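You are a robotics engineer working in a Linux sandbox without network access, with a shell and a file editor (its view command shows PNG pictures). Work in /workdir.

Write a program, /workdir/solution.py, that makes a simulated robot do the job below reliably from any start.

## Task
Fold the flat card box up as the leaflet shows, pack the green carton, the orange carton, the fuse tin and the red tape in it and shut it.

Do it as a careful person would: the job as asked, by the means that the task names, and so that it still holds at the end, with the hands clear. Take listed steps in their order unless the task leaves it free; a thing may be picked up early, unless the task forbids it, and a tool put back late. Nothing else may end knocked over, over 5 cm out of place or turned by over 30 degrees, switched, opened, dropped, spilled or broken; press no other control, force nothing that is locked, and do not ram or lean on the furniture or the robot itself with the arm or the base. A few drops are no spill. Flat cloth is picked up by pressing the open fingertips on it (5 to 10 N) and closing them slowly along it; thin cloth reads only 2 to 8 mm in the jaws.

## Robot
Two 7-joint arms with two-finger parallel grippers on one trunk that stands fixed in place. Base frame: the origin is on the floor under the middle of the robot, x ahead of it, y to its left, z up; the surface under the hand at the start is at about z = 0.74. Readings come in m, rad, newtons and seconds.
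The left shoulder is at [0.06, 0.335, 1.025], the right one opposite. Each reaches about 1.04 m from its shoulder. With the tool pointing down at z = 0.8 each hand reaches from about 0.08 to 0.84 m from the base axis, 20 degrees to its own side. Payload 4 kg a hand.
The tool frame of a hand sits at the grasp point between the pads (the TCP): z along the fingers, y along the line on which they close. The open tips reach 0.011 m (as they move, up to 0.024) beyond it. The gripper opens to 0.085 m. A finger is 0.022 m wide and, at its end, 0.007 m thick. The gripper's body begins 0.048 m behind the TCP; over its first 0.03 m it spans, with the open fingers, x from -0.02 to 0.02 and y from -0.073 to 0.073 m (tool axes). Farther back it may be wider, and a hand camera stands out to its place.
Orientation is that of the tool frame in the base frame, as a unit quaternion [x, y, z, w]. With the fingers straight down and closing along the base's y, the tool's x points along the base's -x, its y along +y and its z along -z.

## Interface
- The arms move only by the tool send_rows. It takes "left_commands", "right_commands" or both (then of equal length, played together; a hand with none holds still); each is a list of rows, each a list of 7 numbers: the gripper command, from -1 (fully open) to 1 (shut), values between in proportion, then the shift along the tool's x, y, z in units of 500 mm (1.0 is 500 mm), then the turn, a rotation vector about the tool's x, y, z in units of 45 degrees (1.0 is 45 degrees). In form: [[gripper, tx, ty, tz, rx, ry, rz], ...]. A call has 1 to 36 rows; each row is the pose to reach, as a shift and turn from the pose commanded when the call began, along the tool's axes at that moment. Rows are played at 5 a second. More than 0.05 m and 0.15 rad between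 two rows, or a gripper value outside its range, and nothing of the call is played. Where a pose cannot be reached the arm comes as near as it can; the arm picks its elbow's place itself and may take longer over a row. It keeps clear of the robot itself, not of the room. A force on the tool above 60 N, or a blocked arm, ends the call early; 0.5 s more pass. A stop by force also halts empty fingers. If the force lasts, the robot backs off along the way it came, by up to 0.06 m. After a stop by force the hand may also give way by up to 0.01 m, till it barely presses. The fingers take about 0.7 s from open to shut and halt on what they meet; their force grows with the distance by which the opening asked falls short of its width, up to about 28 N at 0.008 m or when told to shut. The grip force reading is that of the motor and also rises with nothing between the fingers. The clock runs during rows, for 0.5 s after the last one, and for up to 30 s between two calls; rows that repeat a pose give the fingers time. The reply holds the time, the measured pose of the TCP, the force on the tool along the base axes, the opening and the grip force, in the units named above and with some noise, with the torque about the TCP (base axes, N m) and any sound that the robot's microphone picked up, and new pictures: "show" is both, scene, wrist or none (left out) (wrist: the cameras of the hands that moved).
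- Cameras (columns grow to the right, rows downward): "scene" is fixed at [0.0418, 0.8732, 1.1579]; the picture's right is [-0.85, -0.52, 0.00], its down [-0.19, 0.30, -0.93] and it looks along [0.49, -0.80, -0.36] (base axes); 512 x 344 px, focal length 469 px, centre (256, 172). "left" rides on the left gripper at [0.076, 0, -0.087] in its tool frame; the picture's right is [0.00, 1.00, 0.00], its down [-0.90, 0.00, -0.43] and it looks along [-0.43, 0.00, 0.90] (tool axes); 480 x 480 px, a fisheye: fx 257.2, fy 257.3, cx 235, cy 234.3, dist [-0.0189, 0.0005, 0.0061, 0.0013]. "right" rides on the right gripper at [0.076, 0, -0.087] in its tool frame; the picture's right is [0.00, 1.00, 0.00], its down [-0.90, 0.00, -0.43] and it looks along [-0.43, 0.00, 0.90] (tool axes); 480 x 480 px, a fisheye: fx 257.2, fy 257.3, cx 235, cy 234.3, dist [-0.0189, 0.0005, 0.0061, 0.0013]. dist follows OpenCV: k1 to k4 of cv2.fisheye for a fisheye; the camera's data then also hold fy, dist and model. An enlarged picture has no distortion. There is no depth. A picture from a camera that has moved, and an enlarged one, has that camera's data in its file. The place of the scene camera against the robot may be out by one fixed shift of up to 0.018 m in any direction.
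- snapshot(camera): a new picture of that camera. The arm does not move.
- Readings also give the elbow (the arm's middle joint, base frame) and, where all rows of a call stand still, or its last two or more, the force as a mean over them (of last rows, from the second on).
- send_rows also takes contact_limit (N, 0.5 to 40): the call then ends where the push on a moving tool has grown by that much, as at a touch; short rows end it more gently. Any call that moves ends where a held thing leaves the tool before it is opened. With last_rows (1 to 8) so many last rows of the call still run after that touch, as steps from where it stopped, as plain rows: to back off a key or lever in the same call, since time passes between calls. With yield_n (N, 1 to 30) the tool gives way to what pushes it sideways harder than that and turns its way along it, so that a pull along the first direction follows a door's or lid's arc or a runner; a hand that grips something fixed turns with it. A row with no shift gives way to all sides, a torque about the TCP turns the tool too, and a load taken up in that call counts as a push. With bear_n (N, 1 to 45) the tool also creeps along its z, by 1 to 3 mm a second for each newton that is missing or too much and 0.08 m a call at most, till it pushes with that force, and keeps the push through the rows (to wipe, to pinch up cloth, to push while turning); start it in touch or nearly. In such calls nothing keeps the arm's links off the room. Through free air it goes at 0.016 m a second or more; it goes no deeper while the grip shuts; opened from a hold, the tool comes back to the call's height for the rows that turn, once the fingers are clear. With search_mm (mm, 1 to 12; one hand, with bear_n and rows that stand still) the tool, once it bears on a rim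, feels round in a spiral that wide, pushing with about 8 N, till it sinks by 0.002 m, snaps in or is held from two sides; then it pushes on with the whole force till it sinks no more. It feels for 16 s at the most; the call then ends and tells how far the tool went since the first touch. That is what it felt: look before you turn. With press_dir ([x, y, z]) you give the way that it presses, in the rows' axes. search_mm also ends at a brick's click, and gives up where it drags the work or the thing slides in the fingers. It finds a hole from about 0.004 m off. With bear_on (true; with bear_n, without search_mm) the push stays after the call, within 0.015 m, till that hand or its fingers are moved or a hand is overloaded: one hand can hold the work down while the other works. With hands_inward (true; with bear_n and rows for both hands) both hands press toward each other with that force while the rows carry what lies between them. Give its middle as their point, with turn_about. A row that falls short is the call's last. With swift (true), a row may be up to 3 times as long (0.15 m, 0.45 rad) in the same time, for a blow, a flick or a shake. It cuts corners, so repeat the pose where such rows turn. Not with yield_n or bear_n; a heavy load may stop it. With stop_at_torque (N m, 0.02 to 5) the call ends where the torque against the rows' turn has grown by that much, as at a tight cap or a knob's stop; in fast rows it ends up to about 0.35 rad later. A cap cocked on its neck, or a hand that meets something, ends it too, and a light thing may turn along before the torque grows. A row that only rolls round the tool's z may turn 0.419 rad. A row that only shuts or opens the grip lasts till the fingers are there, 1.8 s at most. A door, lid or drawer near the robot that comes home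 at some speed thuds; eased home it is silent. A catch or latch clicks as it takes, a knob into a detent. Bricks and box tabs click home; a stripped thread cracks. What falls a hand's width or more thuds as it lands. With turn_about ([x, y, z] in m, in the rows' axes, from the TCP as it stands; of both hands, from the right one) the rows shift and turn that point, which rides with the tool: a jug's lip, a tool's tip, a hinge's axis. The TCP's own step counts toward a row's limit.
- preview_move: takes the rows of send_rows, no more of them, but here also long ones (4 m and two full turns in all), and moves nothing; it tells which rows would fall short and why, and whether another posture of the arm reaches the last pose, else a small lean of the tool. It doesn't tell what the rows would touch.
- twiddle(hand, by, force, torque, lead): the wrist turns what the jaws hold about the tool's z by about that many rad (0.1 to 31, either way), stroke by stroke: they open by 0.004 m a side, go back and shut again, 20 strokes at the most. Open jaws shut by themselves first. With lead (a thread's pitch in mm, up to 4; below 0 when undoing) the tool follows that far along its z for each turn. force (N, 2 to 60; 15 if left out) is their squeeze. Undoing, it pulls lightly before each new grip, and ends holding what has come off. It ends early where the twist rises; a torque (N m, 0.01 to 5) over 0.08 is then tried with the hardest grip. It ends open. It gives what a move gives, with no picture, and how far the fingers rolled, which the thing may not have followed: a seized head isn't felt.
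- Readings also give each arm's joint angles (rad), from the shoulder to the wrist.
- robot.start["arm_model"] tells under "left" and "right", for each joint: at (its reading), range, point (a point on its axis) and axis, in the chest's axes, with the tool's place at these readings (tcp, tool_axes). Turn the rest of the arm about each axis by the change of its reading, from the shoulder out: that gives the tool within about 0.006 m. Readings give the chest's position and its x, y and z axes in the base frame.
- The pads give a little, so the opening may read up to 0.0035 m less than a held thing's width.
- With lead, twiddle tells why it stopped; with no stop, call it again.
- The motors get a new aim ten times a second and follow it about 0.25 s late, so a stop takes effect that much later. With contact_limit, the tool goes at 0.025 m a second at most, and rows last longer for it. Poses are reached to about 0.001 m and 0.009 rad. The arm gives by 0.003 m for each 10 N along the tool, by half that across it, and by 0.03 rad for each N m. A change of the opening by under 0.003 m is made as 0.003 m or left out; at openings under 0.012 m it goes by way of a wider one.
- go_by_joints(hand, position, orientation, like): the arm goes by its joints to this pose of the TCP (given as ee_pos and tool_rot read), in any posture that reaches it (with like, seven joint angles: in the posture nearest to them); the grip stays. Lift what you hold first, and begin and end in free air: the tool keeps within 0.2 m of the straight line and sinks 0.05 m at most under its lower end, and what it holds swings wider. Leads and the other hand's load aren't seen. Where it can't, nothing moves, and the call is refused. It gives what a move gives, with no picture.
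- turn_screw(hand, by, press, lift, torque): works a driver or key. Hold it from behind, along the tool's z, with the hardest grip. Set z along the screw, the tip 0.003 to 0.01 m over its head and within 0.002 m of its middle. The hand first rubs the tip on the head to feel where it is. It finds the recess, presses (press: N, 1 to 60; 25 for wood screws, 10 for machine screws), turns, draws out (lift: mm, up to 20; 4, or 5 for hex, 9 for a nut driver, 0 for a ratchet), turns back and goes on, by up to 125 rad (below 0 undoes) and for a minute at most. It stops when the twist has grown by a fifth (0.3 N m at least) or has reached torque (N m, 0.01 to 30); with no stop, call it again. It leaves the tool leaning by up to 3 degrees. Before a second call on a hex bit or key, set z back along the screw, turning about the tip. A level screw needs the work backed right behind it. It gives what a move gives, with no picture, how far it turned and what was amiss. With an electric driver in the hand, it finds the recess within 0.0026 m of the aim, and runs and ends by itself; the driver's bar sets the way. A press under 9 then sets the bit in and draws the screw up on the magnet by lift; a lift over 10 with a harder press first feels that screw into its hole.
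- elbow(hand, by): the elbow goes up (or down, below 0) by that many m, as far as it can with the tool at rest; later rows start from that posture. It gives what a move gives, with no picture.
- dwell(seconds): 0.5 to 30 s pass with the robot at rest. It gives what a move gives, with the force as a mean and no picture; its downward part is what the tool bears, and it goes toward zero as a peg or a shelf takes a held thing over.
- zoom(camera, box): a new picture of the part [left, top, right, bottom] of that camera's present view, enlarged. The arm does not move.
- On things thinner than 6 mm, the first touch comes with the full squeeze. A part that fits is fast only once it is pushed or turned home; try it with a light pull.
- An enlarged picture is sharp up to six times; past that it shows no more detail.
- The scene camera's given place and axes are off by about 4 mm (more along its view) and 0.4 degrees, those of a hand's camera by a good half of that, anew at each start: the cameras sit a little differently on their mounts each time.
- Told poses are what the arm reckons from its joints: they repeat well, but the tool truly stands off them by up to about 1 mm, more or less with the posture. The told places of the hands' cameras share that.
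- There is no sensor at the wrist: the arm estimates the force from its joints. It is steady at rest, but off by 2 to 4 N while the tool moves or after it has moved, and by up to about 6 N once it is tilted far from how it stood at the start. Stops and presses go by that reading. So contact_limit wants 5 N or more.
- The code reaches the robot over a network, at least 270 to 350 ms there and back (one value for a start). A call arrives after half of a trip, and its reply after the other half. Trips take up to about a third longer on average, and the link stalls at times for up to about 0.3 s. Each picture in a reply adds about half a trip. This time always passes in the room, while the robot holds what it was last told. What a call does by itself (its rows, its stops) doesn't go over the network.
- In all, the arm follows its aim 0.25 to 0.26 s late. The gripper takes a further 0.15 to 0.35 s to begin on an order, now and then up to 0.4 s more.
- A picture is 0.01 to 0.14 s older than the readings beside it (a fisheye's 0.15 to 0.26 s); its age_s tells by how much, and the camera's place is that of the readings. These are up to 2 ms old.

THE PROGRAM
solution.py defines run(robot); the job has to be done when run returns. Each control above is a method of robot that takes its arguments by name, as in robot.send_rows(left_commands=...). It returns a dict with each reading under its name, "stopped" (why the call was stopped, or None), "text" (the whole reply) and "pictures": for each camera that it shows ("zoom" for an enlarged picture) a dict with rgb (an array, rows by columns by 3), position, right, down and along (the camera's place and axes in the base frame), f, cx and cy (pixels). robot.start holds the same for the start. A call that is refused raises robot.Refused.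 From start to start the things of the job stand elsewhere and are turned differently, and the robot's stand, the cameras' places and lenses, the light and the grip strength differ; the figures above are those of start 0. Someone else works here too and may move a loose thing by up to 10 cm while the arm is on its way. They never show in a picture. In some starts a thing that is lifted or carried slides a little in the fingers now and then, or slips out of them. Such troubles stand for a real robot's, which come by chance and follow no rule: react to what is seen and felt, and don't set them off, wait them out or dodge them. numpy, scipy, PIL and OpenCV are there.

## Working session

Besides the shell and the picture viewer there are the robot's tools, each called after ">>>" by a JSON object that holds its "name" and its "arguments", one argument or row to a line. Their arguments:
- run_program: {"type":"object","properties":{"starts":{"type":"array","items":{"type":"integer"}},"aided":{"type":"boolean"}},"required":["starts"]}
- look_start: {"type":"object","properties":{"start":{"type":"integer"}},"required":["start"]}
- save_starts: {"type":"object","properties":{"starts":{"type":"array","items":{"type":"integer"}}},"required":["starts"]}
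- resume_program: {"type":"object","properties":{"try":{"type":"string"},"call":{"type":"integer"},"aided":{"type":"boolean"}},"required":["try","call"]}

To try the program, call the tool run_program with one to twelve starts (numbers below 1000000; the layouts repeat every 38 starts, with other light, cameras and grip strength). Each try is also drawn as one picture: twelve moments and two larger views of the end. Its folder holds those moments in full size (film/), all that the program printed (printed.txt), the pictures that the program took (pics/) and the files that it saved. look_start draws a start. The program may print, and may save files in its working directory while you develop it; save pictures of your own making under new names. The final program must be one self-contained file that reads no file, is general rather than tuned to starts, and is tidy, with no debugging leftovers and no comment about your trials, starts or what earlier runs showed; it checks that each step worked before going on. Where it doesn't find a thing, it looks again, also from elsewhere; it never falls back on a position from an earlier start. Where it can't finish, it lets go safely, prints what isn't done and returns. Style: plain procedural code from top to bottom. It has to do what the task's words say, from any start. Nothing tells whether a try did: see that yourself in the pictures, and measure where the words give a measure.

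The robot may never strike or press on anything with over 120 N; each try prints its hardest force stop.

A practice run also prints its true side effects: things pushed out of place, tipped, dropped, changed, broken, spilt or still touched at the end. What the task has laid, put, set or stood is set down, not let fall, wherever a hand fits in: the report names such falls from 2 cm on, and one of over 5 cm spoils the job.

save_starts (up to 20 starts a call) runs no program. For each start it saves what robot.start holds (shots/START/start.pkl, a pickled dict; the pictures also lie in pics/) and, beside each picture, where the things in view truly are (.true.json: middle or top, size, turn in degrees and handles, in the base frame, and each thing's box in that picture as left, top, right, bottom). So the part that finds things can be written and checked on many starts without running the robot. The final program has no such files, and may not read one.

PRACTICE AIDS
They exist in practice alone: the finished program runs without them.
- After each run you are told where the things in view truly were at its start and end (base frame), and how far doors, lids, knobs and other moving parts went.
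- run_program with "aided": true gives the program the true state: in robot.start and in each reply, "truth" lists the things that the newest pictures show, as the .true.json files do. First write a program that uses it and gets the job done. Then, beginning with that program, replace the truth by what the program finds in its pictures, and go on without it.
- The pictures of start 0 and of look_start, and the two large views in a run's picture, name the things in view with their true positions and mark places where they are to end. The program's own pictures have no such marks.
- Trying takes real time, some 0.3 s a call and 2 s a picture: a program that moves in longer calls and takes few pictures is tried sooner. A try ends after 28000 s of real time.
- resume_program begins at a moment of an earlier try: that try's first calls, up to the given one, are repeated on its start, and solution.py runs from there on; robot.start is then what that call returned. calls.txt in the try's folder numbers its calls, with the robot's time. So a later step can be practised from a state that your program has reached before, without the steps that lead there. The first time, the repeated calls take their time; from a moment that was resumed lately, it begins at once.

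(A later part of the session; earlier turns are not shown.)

View /workdir/m.png

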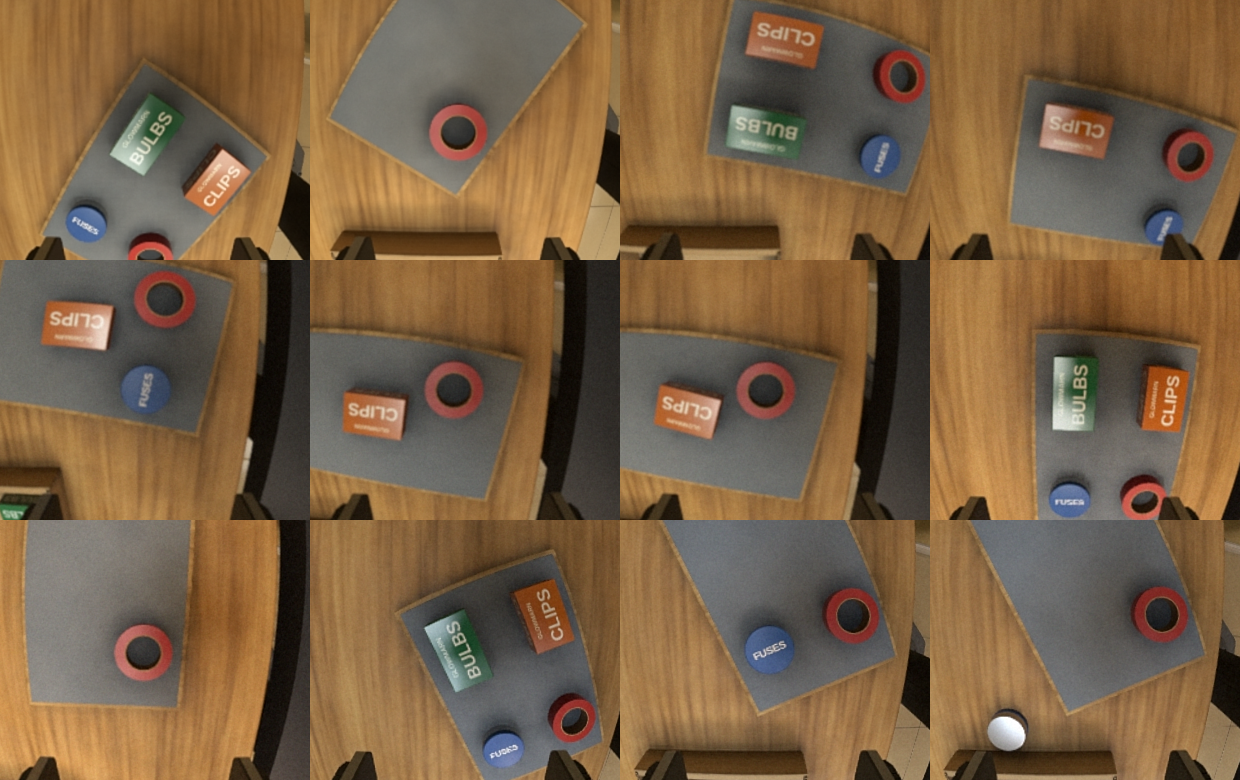

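```bash
cd /workdir && ls && wc -l src/*.py dev_truth.py && cat src/a_head.py src/b_vision.py
```

```text
__pycache__
crop.py
dev_truth.py
last.sh
lg.sh
lib0.py
lib1.py
m.png
mk.sh
mont.py
o17.png
o22.png
ops1.py
ops2.py
p_exp.py
p_shut.py
pics
prog.py
rs.sh
runs
shots
solution.py
src
start0
t1.py
t2.py
t3.py
t4.py
t5.py
t6.py
t7.py
t8.py
tab.py
vt.py
x1.py
x_res.py
  115 src/a_head.py
  198 src/b_vision.py
  165 src/d_motion.py
  345 src/e_fold.py
   80 src/f_pack.py
   47 src/g_run.py
   92 dev_truth.py
 1042 total
"""Folds a flat card box, packs four goods in it and shuts it.

Box frame: origin on the table under the middle of the box's floor, X across the box,
Y from the front wall toward the lid, Z up. Lengths are in metres, angles in degrees.
"""
import re
from types import SimpleNamespace

import cv2
import numpy as np
from scipy.ndimage import gaussian_filter1d, map_coordinates
from scipy.spatial.transform import Rotation

HANDS = ('left', 'right')
OWN_SIDE = {'left': np.array([0., 1., 0.]), 'right': np.array([0., -1., 0.])}
UP = np.array([0., 0., 1.])
SHOULDER = {hand: np.array([0.06, 0., 1.025]) + 0.335 * side for hand, side in OWN_SIDE.items()}
WRIST = 0.334           # from the shut fingertips to the middle of the wrist
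REACH = 0.7             # from the shoulder to the middle of the wrist, at the most
STROKE = 0.085          # widest opening of the jaws
WORK_X = 0.52           # how far ahead of the robot the box is folded
TABLE = 0.74
CARD = 0.0027           # thickness of the card


def strip(near, far, half_near, half_far):
    return [(-half_near, near), (half_near, near), (half_far, far), (-half_far, far)]


# Panel: (panel it hangs on, way it points when flat, place of its crease along that way,
# outline in the flat blank, beginning with the crease).
PANELS = {
    'floor': (None, (0, 1), 0., strip(-0.0815, 0.0815, 0.0965, 0.0965)),
    'front wall': ('floor', (0, -1), 0.0815, strip(-0.0815, -0.1266, 0.0995, 0.0995)),
    'wall top': ('front wall', (0, -1), 0.1266, strip(-0.1266, -0.1335, 0.0955, 0.0955)),
    'inner wall': ('wall top', (0, -1), 0.1335, strip(-0.1335, -0.1768, 0.0932, 0.0908)),
    'back wall': ('floor', (0, 1), 0.0815, strip(0.0815, 0.1263, 0.0995, 0.0995)),
    'lid': ('back wall', (0, 1), 0.1263, strip(0.1263, 0.2796, 0.0925, 0.0925)),
    'lid flap': ('lid', (0, 1), 0.2796, strip(0.2796, 0.3163, 0.087, 0.076)),
}
SIDES = {'left': -1, 'right': 1}
ENDS = {'front': -1, 'back': 1}
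for side, sign in SIDES.items():
    for name, parent, way, crease, outline in (
            ('side', 'floor', (sign, 0), 0.0965,
             [(0.0965, -0.0785), (0.0965, 0.0785), (0.1413, 0.0785), (0.1413, -0.0785)]),
            ('front ear', side + ' side', (0, -1), 0.0785,
             [(0.1002, -0.0785), (0.1397, -0.0785), (0.1397, -0.1165), (0.1292, -0.1367), (0.1002, -0.1367)]),
            ('back ear', side + ' side', (0, 1), 0.0785,
             [(0.1002, 0.0785), (0.1397, 0.0785), (0.1397, 0.1105), (0.1292, 0.131), (0.1002, 0.131)]),
            ('lid wing', 'lid', (sign, 0), 0.0925,
             [(0.0925, 0.133), (0.0925, 0.273), (0.1287, 0.259), (0.1287, 0.174), (0.118, 0.152), (0.106, 0.139)])):
        PANELS[f'{side} {name}'] = (parent, way, crease, [(sign * x, y) for x, y in outline])

GOODS = {
    'green carton': {'size': (0.066, 0.038, 0.028), 'place': (-0.041, -0.027)},
    'orange carton': {'size': (0.06, 0.04, 0.024), 'place': (0.041, -0.027)},
    'fuse tin': {'size': (0.045, 0.045, 0.02), 'place': (-0.038, 0.033)},
    'red tape': {'size': (0.052, 0.052, 0.019), 'place': (0.036, 0.033)},
}

S = SimpleNamespace()   # the robot, its last reply, and what is known about the box


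class Failed(Exception):
    """A step that could not be done."""


# ---------------------------------------------------------------- geometry

def unit(v):
    return np.asarray(v, float) / np.linalg.norm(v)


def turn(axis, angle):
    return Rotation.from_rotvec(unit(axis) * np.radians(angle)).as_matrix()


def cos(angle):
    return np.cos(np.radians(angle))


def sin(angle):
    return np.sin(np.radians(angle))


def rising(way, angle):
    """The level direction `way`, raised by `angle`."""
    return way * cos(angle) + UP * sin(angle)


def box_way(x, y, z=0.):
    """A direction of the box frame in the base frame."""
    return turn(UP, S.box['yaw']) @ (x, y, z)


def box_point(x, y, z=0.):
    """A point of the box frame in the base frame."""
    return np.array([S.box['x'], S.box['y'], TABLE]) + box_way(x, y, z)


def panel_frames(box):
    """For each panel, the rotation and shift that take the flat blank to where the panel is."""
    frames = {}
    for name, (parent, (x, y), crease, _) in PANELS.items():
        if parent is None:
            frames[name] = turn(UP, box['yaw']), np.array([box['x'], box['y'], TABLE + CARD / 2])
        elif box[name] == 0:
            frames[name] = frames[parent]
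        else:
            rotation, shift = frames[parent]
            fold, hinge = turn((y, -x, 0), box[name]), np.array([x, y, 0]) * crease
            frames[name] = rotation @ fold, shift + rotation @ (hinge - fold @ hinge)
    return frames


# ---------------------------------------------------------------- pictures

def project(view, points):
    """Pixels at which a hand camera shows points of the base frame."""
    p = (points - view.position) @ view.axes
    radius = np.hypot(p[..., 0], p[..., 1]) + 1e-9
    angle = np.minimum(np.arctan2(radius, p[..., 2]), 1.5)
    bent = angle * np.polyval([*view.dist[::-1], 1], angle ** 2)
    return view.centre + view.focus * p[..., :2] * (bent / radius)[..., None]


def sample(image, pixels):
    return map_coordinates(image, [pixels[..., 1], pixels[..., 0]], order=1)


def mount(view, error):
    """Places a view's camera, given the error of its mount (shift in mm, turn in degrees)."""
    view.position = view.told_position + view.told_axes @ error[:3] / 1000
    view.axes = view.told_axes @ Rotation.from_rotvec(np.radians(error[3:])).as_matrix()


def make_view(hand, picture):
    """A hand camera's picture, with its brightness and paleness and where they can be used."""
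    rgb = cv2.GaussianBlur(picture['rgb'].astype(np.float32), (0, 0), 0.7) + 8
    view = SimpleNamespace(
        hand=hand, rgb=rgb, dist=np.array(picture['dist']), told_position=np.array(picture['position']),
        told_axes=np.column_stack([picture['right'], picture['down'], picture['along']]),
        centre=np.array([picture['cx'], picture['cy']]), focus=np.array([picture['f'], picture['fy']]),
        layers=[np.log(rgb[..., 1]), 1.6 * np.log(rgb[..., 2] / rgb[..., 0])])
    mount(view, S.mount_error[hand])
    dark = (rgb.max(axis=2) < 0.3 * np.percentile(rgb[..., 0], 75)).astype(np.uint8)
    dark = cv2.dilate(cv2.morphologyEx(dark, cv2.MORPH_OPEN, np.ones((7, 7))), np.ones((9, 9)))
    dark[:4] = dark[-4:] = dark[:, :4] = dark[:, -4:] = 1
    view.clear = 1 - dark.astype(np.float32)
    return view


def cut_edges():
    """Cuts the panels' outlines into short pieces: panel, both ends, outward normal, whether on a crease."""
    pieces = []
    for name, (parent, _, _, outline) in PANELS.items():
        corners = np.array([(x, y, 0) for x, y in outline])
        for k, (a, b) in enumerate(zip(corners, np.roll(corners, -1, axis=0))):
            outward = unit(np.cross(b - a, UP))
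            outward *= np.sign(outward @ (a - corners.mean(axis=0)))
            ends = np.linspace(a, b, round(np.linalg.norm(b - a) / 0.014) + 1)
            for start, end in zip(ends, ends[1:]):
                beyond = tuple(((start + end) / 2 + outward * 0.0003)[:2] * 1000)
                joined = any(cv2.pointPolygonTest(np.float32(other[3]) * 1000, beyond, False) > 0
                             for other in PANELS.values())
                on_crease = k == 0 and parent is not None
                if on_crease or not joined:
                    pieces.append((name, (start, end), outward, on_crease))
    panel, ends, outward, on_crease = map(np.array, zip(*pieces))
    return SimpleNamespace(panel=panel, ends=ends, outward=outward, on_crease=on_crease,
                           index=np.array([list(PANELS).index(name) for name in panel]),
                           parent=np.array([list(PANELS).index(PANELS[name][0] or name) for name in panel]))


EDGES = cut_edges()


def edge_lines(box, eye, frames=None):
    """The ends of the edge pieces in the base frame, on the line that an eye sees of each."""
    rotations, shifts = map(np.array, zip(*(frames or panel_frames(box)).values()))
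    rotation, parent_normal = rotations[EDGES.index], rotations[EDGES.parent, :, 2]
    ends = np.einsum('nij,nkj->nki', rotation, EDGES.ends) + shifts[EDGES.index, None]
    normal, outward = rotation[:, :, 2], np.einsum('nij,nj->ni', rotation, EDGES.outward)
    sees_face, sees_parent, sees_cut = (np.sum((eye - ends[:, 0]) * way, axis=1, keepdims=True) > 0
                                        for way in (normal, parent_normal, outward))
    at_crease = (normal + parent_normal) * np.where(sees_face & sees_parent, 1, -0.7)
    at_cut = normal * np.where(sees_cut, 0, 2 * sees_face - 1)
    return ends + np.where(EDGES.on_crease[:, None], at_crease, at_cut)[:, None] * CARD / 2


def visible_edges(box, view):
    """The edge pieces in a picture: their ends in pixels and which of them nothing hides."""
    frames = panel_frames(box)
    ends = edge_lines(box, view.position, frames)
    pixels = project(view, ends)
    folded = np.array([abs(box.get(name, 0)) > 30 for name in PANELS])[EDGES.index]
    seen = (~EDGES.on_crease | folded) & (sample(view.clear, pixels).min(axis=1) > 0.9)
    seen &= np.linalg.norm(pixels[:, 1] - pixels[:, 0], axis=1) > 3
    for name, (rotation, shift) in frames.items():
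        eye, points = (view.position - shift) @ rotation, (ends.mean(axis=1) - shift) @ rotation
        behind = seen & (points[:, 2] * np.sign(eye[2]) < -CARD * 0.7)
        if behind.any():
            hit = (eye + (points[behind] - eye) * (eye[2] / (eye[2] - points[behind, 2]))[:, None])[:, :2]
            corners = np.array(PANELS[name][3])
            along, to_hit = np.roll(corners, -1, axis=0) - corners, hit[:, None] - corners
            hand_side = np.sign(along[:, 0] * to_hit[..., 1] - along[:, 1] * to_hit[..., 0])
            seen[behind] = abs(hand_side.sum(axis=1)) < len(corners)
    return pixels, seen


def contrast(view, ends, offsets):
    """How sharply a picture changes across edge pieces, at offsets (pixels) along their normals."""
    along = ends[:, 1] - ends[:, 0]
    normal = along[:, ::-1] * (1, -1) / np.linalg.norm(along, axis=1)[:, None]
    spots = ends[:, :1] + along[:, None] * np.linspace(0.1, 0.9, 5)[:, None]
    spots = spots[:, :, None] + normal[:, None, None] * np.asarray(offsets)[:, None]
    step = normal[:, None, None]
    change = sum((sample(layer, spots + step) - sample(layer, spots - step)) ** 2 for layer in view.layers)
    return np.sqrt(change).mean(axis=1), normal


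def support(box, views, panels=PANELS):
    """For each visible edge piece of these panels, how well the pictures bear it out, from 0 to 1."""
    marks = []
    for view in views:
        pixels, seen = visible_edges(box, view)
        seen &= np.isin(EDGES.panel, list(panels))
        found = contrast(view, pixels[seen], [-1, 0, 1])[0].max(axis=1)
        marks.append(np.clip((found - 0.08) / 0.17, 0, 1))
    return np.concatenate(marks)


def refine(box, views, angles=(), calibrate=False, reaches=(8, 5, 3, 2)):
    """Fits the box's place, these fold angles and, if asked, the cameras' mounts to the pictures' edges."""
    keys = ['x', 'y', 'yaw', *angles]
    scale = np.array([0.001, 0.001, 0.2] + [1.] * len(angles))
    hands = HANDS if calibrate else ()
    prior = np.array([0.02] * 3 + [0.25] * len(angles) + [0.4, 0.4, 0.4, 4, 4, 4] * len(hands))

    def apply(values):
        for k, hand in enumerate(hands):
            S.mount_error[hand] = values[len(keys) + 6 * k:][:6]
            for view in views:
                if view.hand == hand:
                    mount(view, S.mount_error[hand])
        return {**box, **{key: box[key] + change for key, change in zip(keys, values[:len(keys)] * scale)}}

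    def across(values):
        trial = apply(values)
        frames = panel_frames(trial)
        return np.concatenate([
            np.sum(project(view, edge_lines(trial, view.position, frames)[seen]).mean(axis=1) * normal, axis=1)
            for view, seen, normal in used])

    values = np.concatenate([np.zeros(len(keys)), *(S.mount_error[hand] for hand in hands)])
    for reach in reaches:
        used, shift, weight = [], [], []
        offsets = np.arange(-reach - 1, reach + 1.1, 0.25)
        for view in views:
            pixels, seen = visible_edges(apply(values), view)
            found, normal = contrast(view, pixels[seen], offsets)
            found = gaussian_filter1d(found, 4, axis=1)
            best = np.argmax(found * np.exp(-0.3 * (offsets / reach) ** 2), axis=1)
            used.append((view, seen, normal))
            shift.append(offsets[best])
            weight.append(np.clip((found.max(axis=1) - 0.07) / 0.15, 0, 1) * (abs(offsets[best]) <= reach))
        shift, weight, base = np.concatenate(shift), np.concatenate(weight), across(values)
        slope = np.column_stack([(across(values + 0.1 * e) - base) / 0.1 for e in np.eye(len(values))])
        change = np.zeros(len(values))
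        for spread in np.geomspace(reach, 0.8, 6):
            trust = weight / (1 + ((shift - slope @ change) / spread) ** 2) ** 2
            change = np.linalg.solve(slope.T * trust @ slope + np.diag(prior ** 2),
                                     slope.T * trust @ shift - prior ** 2 * values)
        values = values + change
    return apply(values)


def plan_view(image, view, xs, ys, z):
    """A picture redrawn from straight above on the plane at height z; rows go along x, columns along y."""
    points = np.stack(np.meshgrid(xs, ys, [z], indexing='ij'), axis=-1)[:, :, 0]
    return cv2.remap(image, project(view, points).astype(np.float32), None, cv2.INTER_LINEAR)


def search(box, views, span, yaws):
    """The box's best place within `span` of where it was taken to be, among these yaws."""
    cell, margin, slack = 0.004, 88, int(span / 0.004)
    grid = np.arange(-margin - slack, margin + slack + 1) * cell
    middle = np.array([box['x'], box['y'], TABLE])
    ends = (edge_lines(box, middle + UP) - middle) @ turn(UP, box['yaw'])
    spots, along = ends.mean(axis=1), ends[:, 1] - ends[:, 0]
    level = np.round((spots[:, 2] - CARD) / 0.011)
    useful = ~EDGES.on_crease & (level < 6) & (abs(along[:, 2]) < 0.005)
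    maps = {}
    for height in np.unique(level[useful]):
        total, count = 0, 0.3
        for view in views:
            plans = [plan_view(cv2.GaussianBlur(image, (0, 0), 1.2), view, middle[0] + grid, middle[1] + grid,
                               TABLE + CARD + height * 0.011) for image in (*view.layers, view.clear)]
            clear = cv2.erode(plans.pop(), np.ones((3, 3))) > 0.99
            slopes = [np.gradient(plan) for plan in plans]
            change = [np.hypot(*(dy * cos(a) - dx * sin(a) for dx, dy in slopes)) for a in range(0, 180, 15)]
            total, count = total + np.clip(np.array(change) / 0.15, 0, 1) * clear, count + clear
        maps[height] = [cv2.GaussianBlur(m, (0, 0), 1) - cv2.GaussianBlur(m, (0, 0), 5) for m in total / count]
    best, size = (-np.inf,), 2 * slack + 1
    for yaw in yaws:
        cells = np.round(spots @ turn(UP, yaw).T / cell).astype(int) + margin
        heading = np.round((np.degrees(np.arctan2(along[:, 1], along[:, 0])) + yaw) / 15).astype(int) % 12
        score = sum(maps[z][k][i:i + size, j:j + size]
                    for z, k, (i, j, _) in zip(level[useful], heading[useful], cells[useful]))
        best = max(best, (score.max(), yaw, *np.unravel_index(score.argmax(), score.shape)))
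    return {**box, 'x': box['x'] + (best[2] - slack) * cell, 'y': box['y'] + (best[3] - slack) * cell,
            'yaw': best[1]}
```

```bash
cd /workdir && cat src/d_motion.py src/e_fold.py
```

```text
# ---------------------------------------------------------------- motion

def measured(hand):
    return np.array(S.reply[hand + '_ee_pos']), Rotation.from_quat(S.reply[hand + '_tool_rot']).as_matrix()


def other(hand):
    return HANDS[hand == 'left']


def lean(toward, angle, camera_way):
    """Tool axes with the fingers down, the wrist leant toward a level direction and the camera on one side."""
    z = -rising(unit(toward), 90 - angle)
    x = unit(camera_way - z * (camera_way @ z))
    return np.column_stack([x, np.cross(z, x), z])


def jaw_way(axes, toward):
    """The line on which the jaws close, pointing roughly this way."""
    return axes[:, 1] * np.sign(axes[:, 1] @ toward)


def pose(point, axes, opening=0., squeeze=False):
    """The hand's aim (TCP, axes, grip) that has the middle between the fingertips at a point."""
    beyond = np.sqrt(0.0575 ** 2 - (opening / 2 - 0.0055) ** 2) - 0.0332
    return point - axes[:, 2] * beyond, axes, 1. if squeeze else 1 - 2 * opening / STROKE


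def shifted(aim, by):
    return (aim[0] + by, *aim[1:])


def within_reach(hand, points, axes):
    """These tool axes, leant toward the shoulder as far as it takes to reach the points."""
    for _ in range(25):
        spans = np.array(points) - axes[:, 2] * WRIST - SHOULDER[hand]
        longest = max(spans, key=np.linalg.norm)
        if np.linalg.norm(longest) < REACH:
            break
        axes = turn(np.cross(longest, UP), 1) @ axes
    return axes


def blend(a, b, share):
    swing = Rotation.from_matrix(a[1].T @ b[1]).as_rotvec()
    return a[0] + (b[0] - a[0]) * share, a[1] @ Rotation.from_rotvec(swing * share).as_matrix(), b[2]


def row_for(start, aim):
    swing = Rotation.from_matrix(start[1].T @ aim[1]).as_rotvec()
    return [float(v) for v in (aim[2], *(aim[0] - start[0]) @ start[1] / 0.5, *swing / (np.pi / 4))]


def move_hands(paths, step=0.04, swing=0.13, rest=0, carrying=False, **options):
    """Moves hands through lists of aims of equal length. Tells whether a touch ended the move."""
    rows = [{hand: S.aim[hand] for hand in paths}]
    for aims in zip(*paths.values()):
        start, aims = rows[-1], dict(zip(paths, aims))
        count = max(max(np.linalg.norm(aim[0] - start[hand][0]) / step,
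                        Rotation.from_matrix(start[hand][1].T @ aim[1]).magnitude() / swing)
                    for hand, aim in aims.items())
        rows += [{hand: blend(start[hand], aim, share) for hand, aim in aims.items()}
                 for share in np.linspace(0, 1, int(count) + 2)[1:]]
    rows = rows[1:] + rows[-1:] * rest
    while rows:
        commands = {hand + '_commands': [row_for(S.aim[hand], row[hand]) for row in rows[:36]] for hand in paths}
        S.reply = S.robot.send_rows(**commands, **options)
        stopped, text = S.reply['stopped'] or '', S.reply['text']
        at_row = re.search(r'row (\d+)', stopped)
        played = min(int(at_row.group(1)) if at_row else 36, len(rows))
        S.aim.update(rows[played - 1])
        rows, S.heard = rows[played:], S.heard + re.findall('click', text)
        shortfalls = [float(gap) for gap in re.findall(r'short by ([\d.]+) m', text)]
        if stopped or shortfalls or 'bear_n' in options:
            for hand in paths:
                settle(hand)
        require(max(shortfalls, default=0) < 0.015, 'a pose is out of reach')
        if 'left the tool' in stopped:
            if carrying:
                raise Failed('the thing slipped out of the fingers')
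        elif stopped:
            if 'contact_limit' in options:
                return True
            raise Failed(stopped)
    return False


def move(hand, *aims, **options):
    return move_hands({hand: aims}, **options)


def press(hand, newtons, rows, aside=0., **options):
    """Presses straight down from where the hand is."""
    aim = shifted(S.aim[hand], aside)
    move(hand, aim, rest=rows, bear_n=newtons, press_dir=list(-UP @ aim[1]), **options)


def settle(hand):
    """In free air: takes the hand's measured pose as the one that its next rows start from."""
    S.aim[hand] = (*measured(hand), S.aim[hand][2])


def rise(hand, height, **options):
    gap = TABLE + height - S.aim[hand][0][2]
    if gap > 0.003:
        move(hand, shifted(S.aim[hand], UP * gap), rest=1, **options)
        settle(hand)


def heading(way):
    return np.degrees(np.arctan2(way[1], way[0]))


def roll_to(hand, aim):
    """The turn about the vertical that brings a hand to an aim and leaves its last joint far from its stops."""
    def twist(point, axes, grip):
        return heading(axes[:, 0]) - heading(point - axes[:, 2] * WRIST - SHOULDER[hand])

    joint = -OWN_SIDE[hand][1] * np.degrees(S.reply[hand + '_joint angles'][6])
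    turns = np.round((joint + twist(*aim) - twist(*S.aim[hand])) / 360)
    return heading(aim[1][:, 0]) - heading(S.aim[hand][1][:, 0]) - 360 * turns


def travel(goals, height=0.13, **options):
    """Takes hands up, then across to above their goals, rolling the way that their wrists allow."""
    paths = {}
    for hand, (point, axes, grip) in goals.items():
        rise(hand, height, **options)
        roll = roll_to(hand, (point, axes, grip))
        above = np.array([*point[:2], max(point[2], TABLE + height)])
        ways = [(blend(S.aim[hand], (above, turn(UP, -roll) @ axes, grip), share), share)
                for share in (0.25, 0.5, 0.75, 1)]
        paths[hand] = [(aim[0], turn(UP, roll * share) @ aim[1], grip) for aim, share in ways]
    move_hands(paths, rest=1, **options)
    for hand in goals:
        settle(hand)


def tuck_elbow():
    """Swings the right elbow inward, since the room's wall is close on that side. The hand must be in free air."""
    joints = np.array(S.reply['right_joint angles'])
    swing = 0.7 - joints[2]
    if swing > 0.4:
        try:
            S.reply = S.robot.go_by_joints(
                hand='right', position=S.reply['right_ee_pos'], orientation=S.reply['right_tool_rot'],
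                like=list(joints + swing * np.array([0.75, 0, 1, 0, -0.35, 0, 0.35])))
        except S.robot.Refused:
            S.reply = S.robot.elbow(hand='right', by=0.2)
        settle('right')


def overhead(hand, spot, roll=None):
    """The aim from which a hand's camera looks down on the table under a spot."""
    way = OWN_SIDE[hand] if roll is None else np.array([cos(roll), sin(roll), 0])
    point = spot - way * 0.035
    return pose(point, within_reach(hand, [point], lean(way, 0, way)), STROKE)


def parked(hand):
    """Where a hand waits, out of the other's way."""
    y = S.box['y'] + OWN_SIDE[hand][1] * 0.33
    return pose(np.array([0.45, y, TABLE + 0.24]), lean(OWN_SIDE[hand], 5, OWN_SIDE[hand]), STROKE)


# ---------------------------------------------------------------- folding

def inspect(hand, panels=(), y=0., height=0.13):
    """Looks at the box from above with one hand's camera; the other hand goes out of the way."""
    travel({other(hand): parked(other(hand)), hand: overhead(hand, box_point(0, y, height + 0.02))}, height)
    tuck_elbow()
    look_at_box(hand, panels)


def hold_down(holder, x, y, against=(0, 0), height=0.13):
    """One hand presses the blank onto the table, braced against the push that the other will give."""
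    worker, side = other(holder), OWN_SIDE[holder]
    axes = lean(side, 25, side)
    for _ in range(3):
        spot = box_point(x, y, CARD)
        waiting = pose(spot - side * 0.17 + UP * 0.13, lean(side, -5, -side), STROKE)
        travel({holder: pose(spot + UP * 0.11, axes), worker: waiting}, height)
        look_at_box(holder)
        if np.linalg.norm(box_point(x, y, CARD) - spot) < 0.01:
            break
    move(holder, pose(box_point(x, y, CARD + 0.006), axes))
    press(holder, 27, 7, bear_on=True)
    strain = (np.array(S.reply[holder + '_ft_force']) - 3 * box_way(*against)) * (1, 1, 0)
    press(holder, 27, 3, strain * 0.0006, bear_on=True)


def pry_up(hand, hinge, way, length, camera_way, attempt):
    """Bends a flat panel up by pushing on its edge with the pad of one open finger."""
    axes = lean(way, 5, camera_way)
    pad = jaw_way(axes, way) * STROKE / 2

    def at(out, up):
        return pose(hinge + way * out + UP * up - pad, axes, STROKE)

    def pad_place():
        point, now = measured(hand)
        return point + jaw_way(now, way) * STROKE / 2 + now[:, 2] * 0.011 - hinge

    travel({hand: at(length + 0.009, 0.08)})
    move(hand, at(length + 0.009, 0.006), rest=1)
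    move(hand, at(length + 0.009, -0.003), step=0.002, contact_limit=6)
    table = np.clip(pad_place()[2] - 0.0005, -0.002, 0.0003)
    move(hand, at(length - 0.007, table), step=0.003, rest=3)
    bite = 0.0085 + 0.002 * attempt
    radius = pad_place() @ way - bite
    move(hand, *(at(radius * cos(a), table + (radius + 0.55 * bite) * sin(a)) for a in np.linspace(0, 55, 10)),
         step=0.004, rest=1)
    move(hand, at((length + 0.004) * cos(55), (length + 0.002) * sin(55)), at(length + 0.012, length * 0.9),
         step=0.006)
    move(hand, at(length + 0.012, 0.05), rest=1)


def fold_over(hand, hinge, way, length, camera_way, tilt, top, newtons):
    """Gets the shut fingers under a raised panel and folds it past where it is to stay, as card springs back."""
    outside = hinge + way * (length + 0.012)
    axes = within_reach(hand, [outside + way * 0.007], lean(way, tilt, camera_way))
    back = jaw_way(axes, way)

    def at(point):
        return pose(point + back * 0.0065, axes)

    def on(angle):
        along, normal = rising(way, angle), rising(way, angle - 90)
        point = hinge + (UP + normal) * CARD / 2 + along * length
        point += np.interp(angle, (110, 150), (0.011, 0.005)) * (axes[:, 2] if normal @ axes[:, 2] > 0 else -along)
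        point += normal * 0.013 * max(0, -back @ normal)
        return at(np.array([*point[:2], max(point[2], TABLE + 0.005)]))

    move(hand, at(outside + UP * 0.06), rest=3)
    move(hand, at(outside + UP * 0.005), rest=1)
    move(hand, *map(on, np.linspace(18, top, 18)), step=0.01)
    if newtons:
        probe('top')
        press(hand, newtons, 20)
        probe('pressed')
        S.aim[hand] = shifted(S.aim[hand], -UP * newtons * 0.0004)
    free = 0.55 * top - 8
    move(hand, *map(on, np.linspace(top, free, 6)), shifted(on(free), UP * 0.04), step=0.015)


def fold_panel(worker, name, along, tilt, top, newtons, attempt):
    """Folds up a panel that lies at the rim of the blank, working `along` its crease from the box's middle."""
    _, (x, y), crease, outline = PANELS[name]
    length = max(np.dot(outline, (x, y))) - crease
    mine = OWN_SIDE[worker][1]
    if x:
        hold_down(other(worker), -0.02 * x, along - 0.045 * mine, (-x, 0))
        hinge, camera_way = box_point(x * crease, along), box_way(0, mine)
    else:
        hold_down(other(worker), 0, crease - 0.1, (0, -y))
        hinge, camera_way = box_point(along, y * crease), box_way(1, 0)
    if S.box[name] < 30:
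        pry_up(worker, hinge, box_way(x, y), length, camera_way, attempt)
    fold_over(worker, hinge, box_way(x, y), length, camera_way, tilt, top, newtons)


def fold_side(side, attempt):
    """Leaflet step 2: a side wall up."""
    worker = 'left' if S.box['yaw'] < 8 else 'right'
    name, ears = side + ' side', [side + ' front ear', side + ' back ear']
    fold_panel(worker, name, 0.025 * OWN_SIDE[worker][1], 10, 155, 24 + 6 * attempt, attempt)
    S.box.update({name: 90, ears[0]: -40, ears[1]: -40})
    inspect(worker, [name, *ears])
    require(S.box[name] > 82, f'the {name} does not stand')


def slide_box(hand, grasp, camera_way, route):
    """Pinches a standing wall at a point of the box frame and slides the box through places (x, y, yaw)."""
    def at(height, opening):
        return pose(box_point(*grasp, height), lean(box_way(*camera_way), 0, box_way(*camera_way)), opening)

    travel({hand: at(0.1, 0.04), other(hand): parked(other(hand))})
    look_at_box(hand)
    move(hand, at(0.07, 0.04), rest=1)
    require(not move(hand, at(0.018, 0.04), step=0.01, contact_limit=10), 'the fingers met the wall from above')
    move(hand, at(0.018, 0), rest=4)
    require(S.reply[hand + '_width'] > 0.0005, 'the fingers missed the wall')
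    path, here = [], np.array([S.box[key] for key in ('x', 'y', 'yaw')])
    for place in route:
        for x, y, yaw in np.linspace(here, place, 2 + int(abs(place[2] - here[2]) / 5))[1:]:
            S.box.update(x=x, y=y, yaw=yaw)
            path.append(at(0.019, 0))
        here = place
    move(hand, *path, at(0.018, 0), step=0.015, swing=0.06, rest=1)
    move(hand, at(0.018, 0.04), rest=3)
    inspect(hand)


def is_at(x, y):
    return np.hypot(S.box['x'] - x, S.box['y'] - y) < 0.015 and abs(S.box['yaw']) < 5


def bring_by_side(side, attempt):
    """Slides the blank to where both hands reach all of it, its front wall toward the goods."""
    x, y = WORK_X, np.clip(S.board_edge + 0.215, 0.09, 0.15)
    if not is_at(x, y):
        hand = 'left' if S.box['yaw'] < 8 else 'right'
        turning = min(S.box['x'] - 0.02, x), max(y, S.box['y'] - 0.04)
        slide_box(hand, (SIDES[side] * 0.0965, 0), (0, OWN_SIDE[hand][1]),
                  [(*turning, S.box['yaw']), (*turning, 0), (x, y, 0)])
    require(is_at(x, y), 'the blank is not where the hands can work on it')


def push_ear(hand, side, end, top):
    """Sweeps the shut fingers round a corner of the box, folding the ear there in.

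    Only the fingertips touch at the end, low down, so that the side wall is not bent outward.
    """
    x, y = SIDES[side], ENDS[end]
    first = S.box[f'{side} {end} ear'] - 30
    outside = lean(box_way(0, y), 5, box_way(0, y))
    outside = within_reach(hand, [box_point(x * 0.15, y * 0.11)], outside)

    def on(angle):
        share = np.clip((angle - 60) / 80, 0, 1)
        axes = blend((0, outside), (0, lean(box_way(-3 * x, y), 15, box_way(0, y)), 0), share)[1]
        normal = box_way(x * cos(angle), y * sin(angle))
        clearance = abs(normal @ axes[:, 0]) * 0.011 + abs(normal @ axes[:, 1]) * (0.01 - 0.003 * share) + CARD / 2
        touch = box_point(x * (0.0965 - 0.036 * sin(angle)), y * (0.0785 + 0.036 * cos(angle)), 0.009)
        return pose(touch + normal * clearance, axes)

    travel({hand: on(first)}, 0.11)
    move(hand, on(first))
    move(hand, *map(on, np.linspace(first, top, 22)), step=0.012, rest=1)
    probe('ear')
    move(hand, *map(on, np.linspace(top, 70, 6)), shifted(on(70), UP * 0.06), step=0.02)


def fold_ears(end, top, enough, attempt):
    """Leaflet step 3: the two ears at one end in, pushed to `top` so that they stay at `enough` degrees."""
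    worker = 'left' if end == 'back' else 'right'
    ears = {side: f'{side} {end} ear' for side in ('right', 'left')}
    todo = [side for side, ear in ears.items() if S.box[ear] < enough + 3]
    if todo:
        hold_down(other(worker), 0, -0.028 * ENDS[end])
        for side in todo:
            push_ear(worker, side, end, top + 5 * attempt)
            S.box[ears[side]] = enough + 6
        inspect(worker, list(ears.values()))
    require(min(S.box[ear] for ear in ears.values()) >= enough, f'the {end} ears are not in')


def crease_front(attempt):
    """Rolls the inner wall over with the shut fingers, so that it keeps a bend at the top of the front wall."""
    out, across = box_way(0, -1), box_way(1, 0)
    hinge = box_point(0, -0.0815)

    def at(point, tilt):
        axes = lean(out, tilt, across)
        return pose(np.array([*point[:2], max(point[2], TABLE + 0.006)]) + jaw_way(axes, out) * 0.0065, axes)

    def on(wall, roll, radius):
        return (hinge + UP * CARD / 2 + rising(out, wall) * 0.045 + rising(out, wall + max(roll - 20, 0)) * 0.006
                + rising(out, wall + roll) * radius + rising(out, wall + roll - 90) * CARD / 2)

    pry_up('right', box_point(0, -0.1295), out, 0.0483, across, attempt)
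    move('right', at(hinge + out * 0.11 + UP * 0.06, 20), rest=3)
    move('right', at(hinge + out * 0.11, 20), rest=1)
    move('right', *(at(on(8 * t, 15 + 60 * t, 0.044) - rising(out, 70) * 0.009, 20) for t in np.linspace(0, 1, 8)),
         step=0.01)
    move('right', *(at(on(8, 80 + 55 * t, 0.031), 20 - 15 * t) for t in np.linspace(0, 1, 9)), step=0.006, rest=1)
    probe('roll')
    move('right', at(on(8, 100, 0.031), 10), at(on(8, 60, 0.033), 20), at(hinge + out * 0.085 + UP * 0.06, 20),
         step=0.012)
    probe('back')


def jaws_at(inward, height, tilt, opening, squeeze=False):
    """The right hand astride the front wall, with the tip of its outer pad at this place from the wall's crease."""
    axes = lean(box_way(0, -1), tilt, box_way(1, 0))
    point = box_point(0, inward - 0.0815, height) + jaw_way(axes, box_way(0, 1)) * opening / 2
    return pose(point, axes, opening, squeeze)


def roll_front():
    """Raises the front wall with one finger while the other folds the inner wall down into the slots."""
    def astride(height, tilt, opening, squeeze=False):
        return jaws_at(-CARD / 2 - max(0, (0.047 - height) * np.tan(np.radians(-tilt))), height, tilt, opening, squeeze)

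    def following(angle, sink=0.):
        inward = 0.006 + 0.036 * sin(angle) + CARD / 2 * (1 + cos(angle))
        inner = 0.0463 - 0.036 * cos(angle) + CARD / 2 * sin(angle)
        outer = min(0.036, inner)
        return jaws_at(-CARD / 2, outer - sink, np.degrees(np.arctan2(inner - outer, inward)),
                       np.hypot(inward, inner - outer))

    rise('right', 0.12)
    move('right', jaws_at(-0.075, 0.1, 25, STROKE), rest=3)
    settle('right')
    require(not move('right', jaws_at(-0.065, 0.007, 25, STROKE), step=0.01, contact_limit=12),
            'the inner wall is in the way')
    move('right', jaws_at(-0.048, 0.005, 25, STROKE),
         *(jaws_at(-0.036 * cos(a), 0.036 * sin(a), 25 + a / 3.6, STROKE) for a in np.linspace(20, 90, 8)),
         step=0.006, rest=1)
    probe('up')
    move('right', *(jaws_at(0, 0.036, 50, opening) for opening in np.linspace(STROKE, 0.044, 5)), rest=2)
    move('right', *map(following, np.linspace(125, 90, 6)))
    move('right', *(following(a, (90 - a) / 7000) for a in np.linspace(90, 55, 8)), rest=1)
    probe('d4')
    move('right', *(astride(0.022 - 0.014 * t, -7 * t, 0.038 - 0.008 * t) for t in np.linspace(0, 1, 8)), rest=1)
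    probe('d5')
    move('right', astride(0.014, -7, 0.027, True), rest=4)
    probe('d6')
    for tilt, opening in ((0, 0.009), (-6, 0.011), (-14, 0.015)):
        move('right', astride(0.014, tilt, opening, True), swing=0.03, rest=2)
        probe('tilt%d' % tilt)
    move('right', astride(0.014, 0, 0.009, True), swing=0.05)
    move('right', (*S.aim['right'][:2], 0.3), rest=4)


def seat_front():
    """Presses the top of the rolled front wall down, which drives the tabs home."""
    axes = lean(box_way(0, -1), 0, box_way(1, 0))
    rise('right', 0.11)
    move('right', pose(box_point(0, -0.0765, 0.08), axes), rest=3)
    move('right', pose(box_point(0, -0.0765, 0.054), axes))
    press('right', 22, 10)


def lock_front(attempt):
    """Leaflet steps 4 and 5: the front wall up, rolled over the ears, and its tabs into the slots."""
    hold_down('left', 0, 0.025, (0, 0.7))
    if S.box['wall top'] < 40:
        crease_front(attempt)
    S.heard = []
    roll_front()
    if S.heard:
        seat_front()
    S.box.update({'front wall': 90, 'wall top': 90, 'inner wall': 90, 'left front ear': 90, 'right front ear': 90})
    inspect('right', ['front wall', 'wall top', 'inner wall'])
    require(abs(S.box['front wall'] - 90) < 8 and S.box['wall top'] + S.box['inner wall'] > 170,
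            'the tabs of the front wall are not in their slots')


def bring_by_front(attempt):
    """Slides the box nearer to the goods, which makes room for the work on its lid."""
    x, y = WORK_X, max(S.board_edge + 0.135, 0.04)
    if not is_at(x, y):
        slide_box('right', (0, -0.0785), (1, 0), [(x, y, 0)])
    require(is_at(x, y), 'the box is not where the hands can work on it')


def fold_wing(side, attempt):
    """Leaflet step 7: a wing of the lid in."""
    name = side + ' lid wing'
    fold_panel('left', name, 0.215, 10, 160, 15 + 6 * attempt, attempt)
    S.box[name] = 98
    inspect('left', [name], 0.2)
    require(S.box[name] > 88, f'the {name} is not folded in')


def fold_flap(attempt):
    """Leaflet step 7: the lid's flap, creased only lightly so that its spring will hold the lid shut."""
    fold_panel('left', 'lid flap', 0, 20, 97, 0, attempt)
    S.box['lid flap'] = 48
    inspect('left', ['lid flap'], 0.2)
    require(S.box['lid flap'] > 35, 'the lid flap is not folded')


def behind_lid(wall, lid, tilt, depth):
    """The left fingertips on the outside of the lid, `depth` from its front crease."""
    back = box_way(0, 1)
    axes, normal = lean(back, tilt, back), rising(back, wall + lid - 90)
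    point = (box_point(0, 0.0815, CARD / 2) + rising(back, wall) * 0.0445 + rising(back, wall + lid) * 0.152
             - rising(back, max(wall + lid, 90 - tilt)) * depth)
    point += normal * (CARD / 2 + 0.022 * max(0, -axes[:, 0] @ normal))
    return pose(point + axes[:, 0] * 0.011, axes)


def get_behind_lid(wall):
    under = behind_lid(wall, 0, 45, 0.025)
    outside = shifted(under, box_way(0, 0.05))
    travel({'left': outside}, 0.2)
    move('left', outside, under)


def raise_back(attempt):
    """Leaflet step 6: the back wall up. The lid is lifted by a wing, so that the fingers get under it."""
    hold_down('right', 0, -0.03)
    across, back, hinge = box_way(1, 0), box_way(0, 1), box_point(0, 0.0815, CARD / 2)

    def on_wing(angle, opening, clear=0.):
        slant, swing = turn(back, S.box['left lid wing'] - 90), turn(across, angle)
        axes = slant @ lean(back, 25, back)
        point = back * 0.14 - across * 0.0925 + slant @ UP * 0.014 - axes[:, 2] * clear
        return pose(hinge + swing @ point, swing @ axes, opening)

    if S.box['back wall'] < 12:
        travel({'left': on_wing(0, 0.035, 0.06)})
        move('left', on_wing(0, 0.035, 0.05), on_wing(0, 0.035))
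        move('left', on_wing(0, 0), rest=4)
        move('left', *(on_wing(a, 0) for a in (*np.linspace(0, 50, 10), 40, 30, 22)), step=0.015)
        move('left', on_wing(22, 0.035), rest=3)
        move('left', on_wing(22, 0.035, 0.06))
        probe('lifted')
    get_behind_lid(12)
    move('left', *(behind_lid(a, 0, 45, 0.045 - (a - 20) / 3500) for a in np.linspace(20, 93, 22)), step=0.012, rest=1)
    probe('raised')
    move('left', *(behind_lid(a, 0, 45, 0.025) for a in np.linspace(90, 30, 8)), step=0.03)
    move('left', shifted(S.aim['left'], back * 0.05))
    S.box['back wall'] = 34
    inspect('right', ['back wall', 'lid'], 0.05, 0.2)
    require(S.box['back wall'] > 24, 'the back wall is not creased')
```

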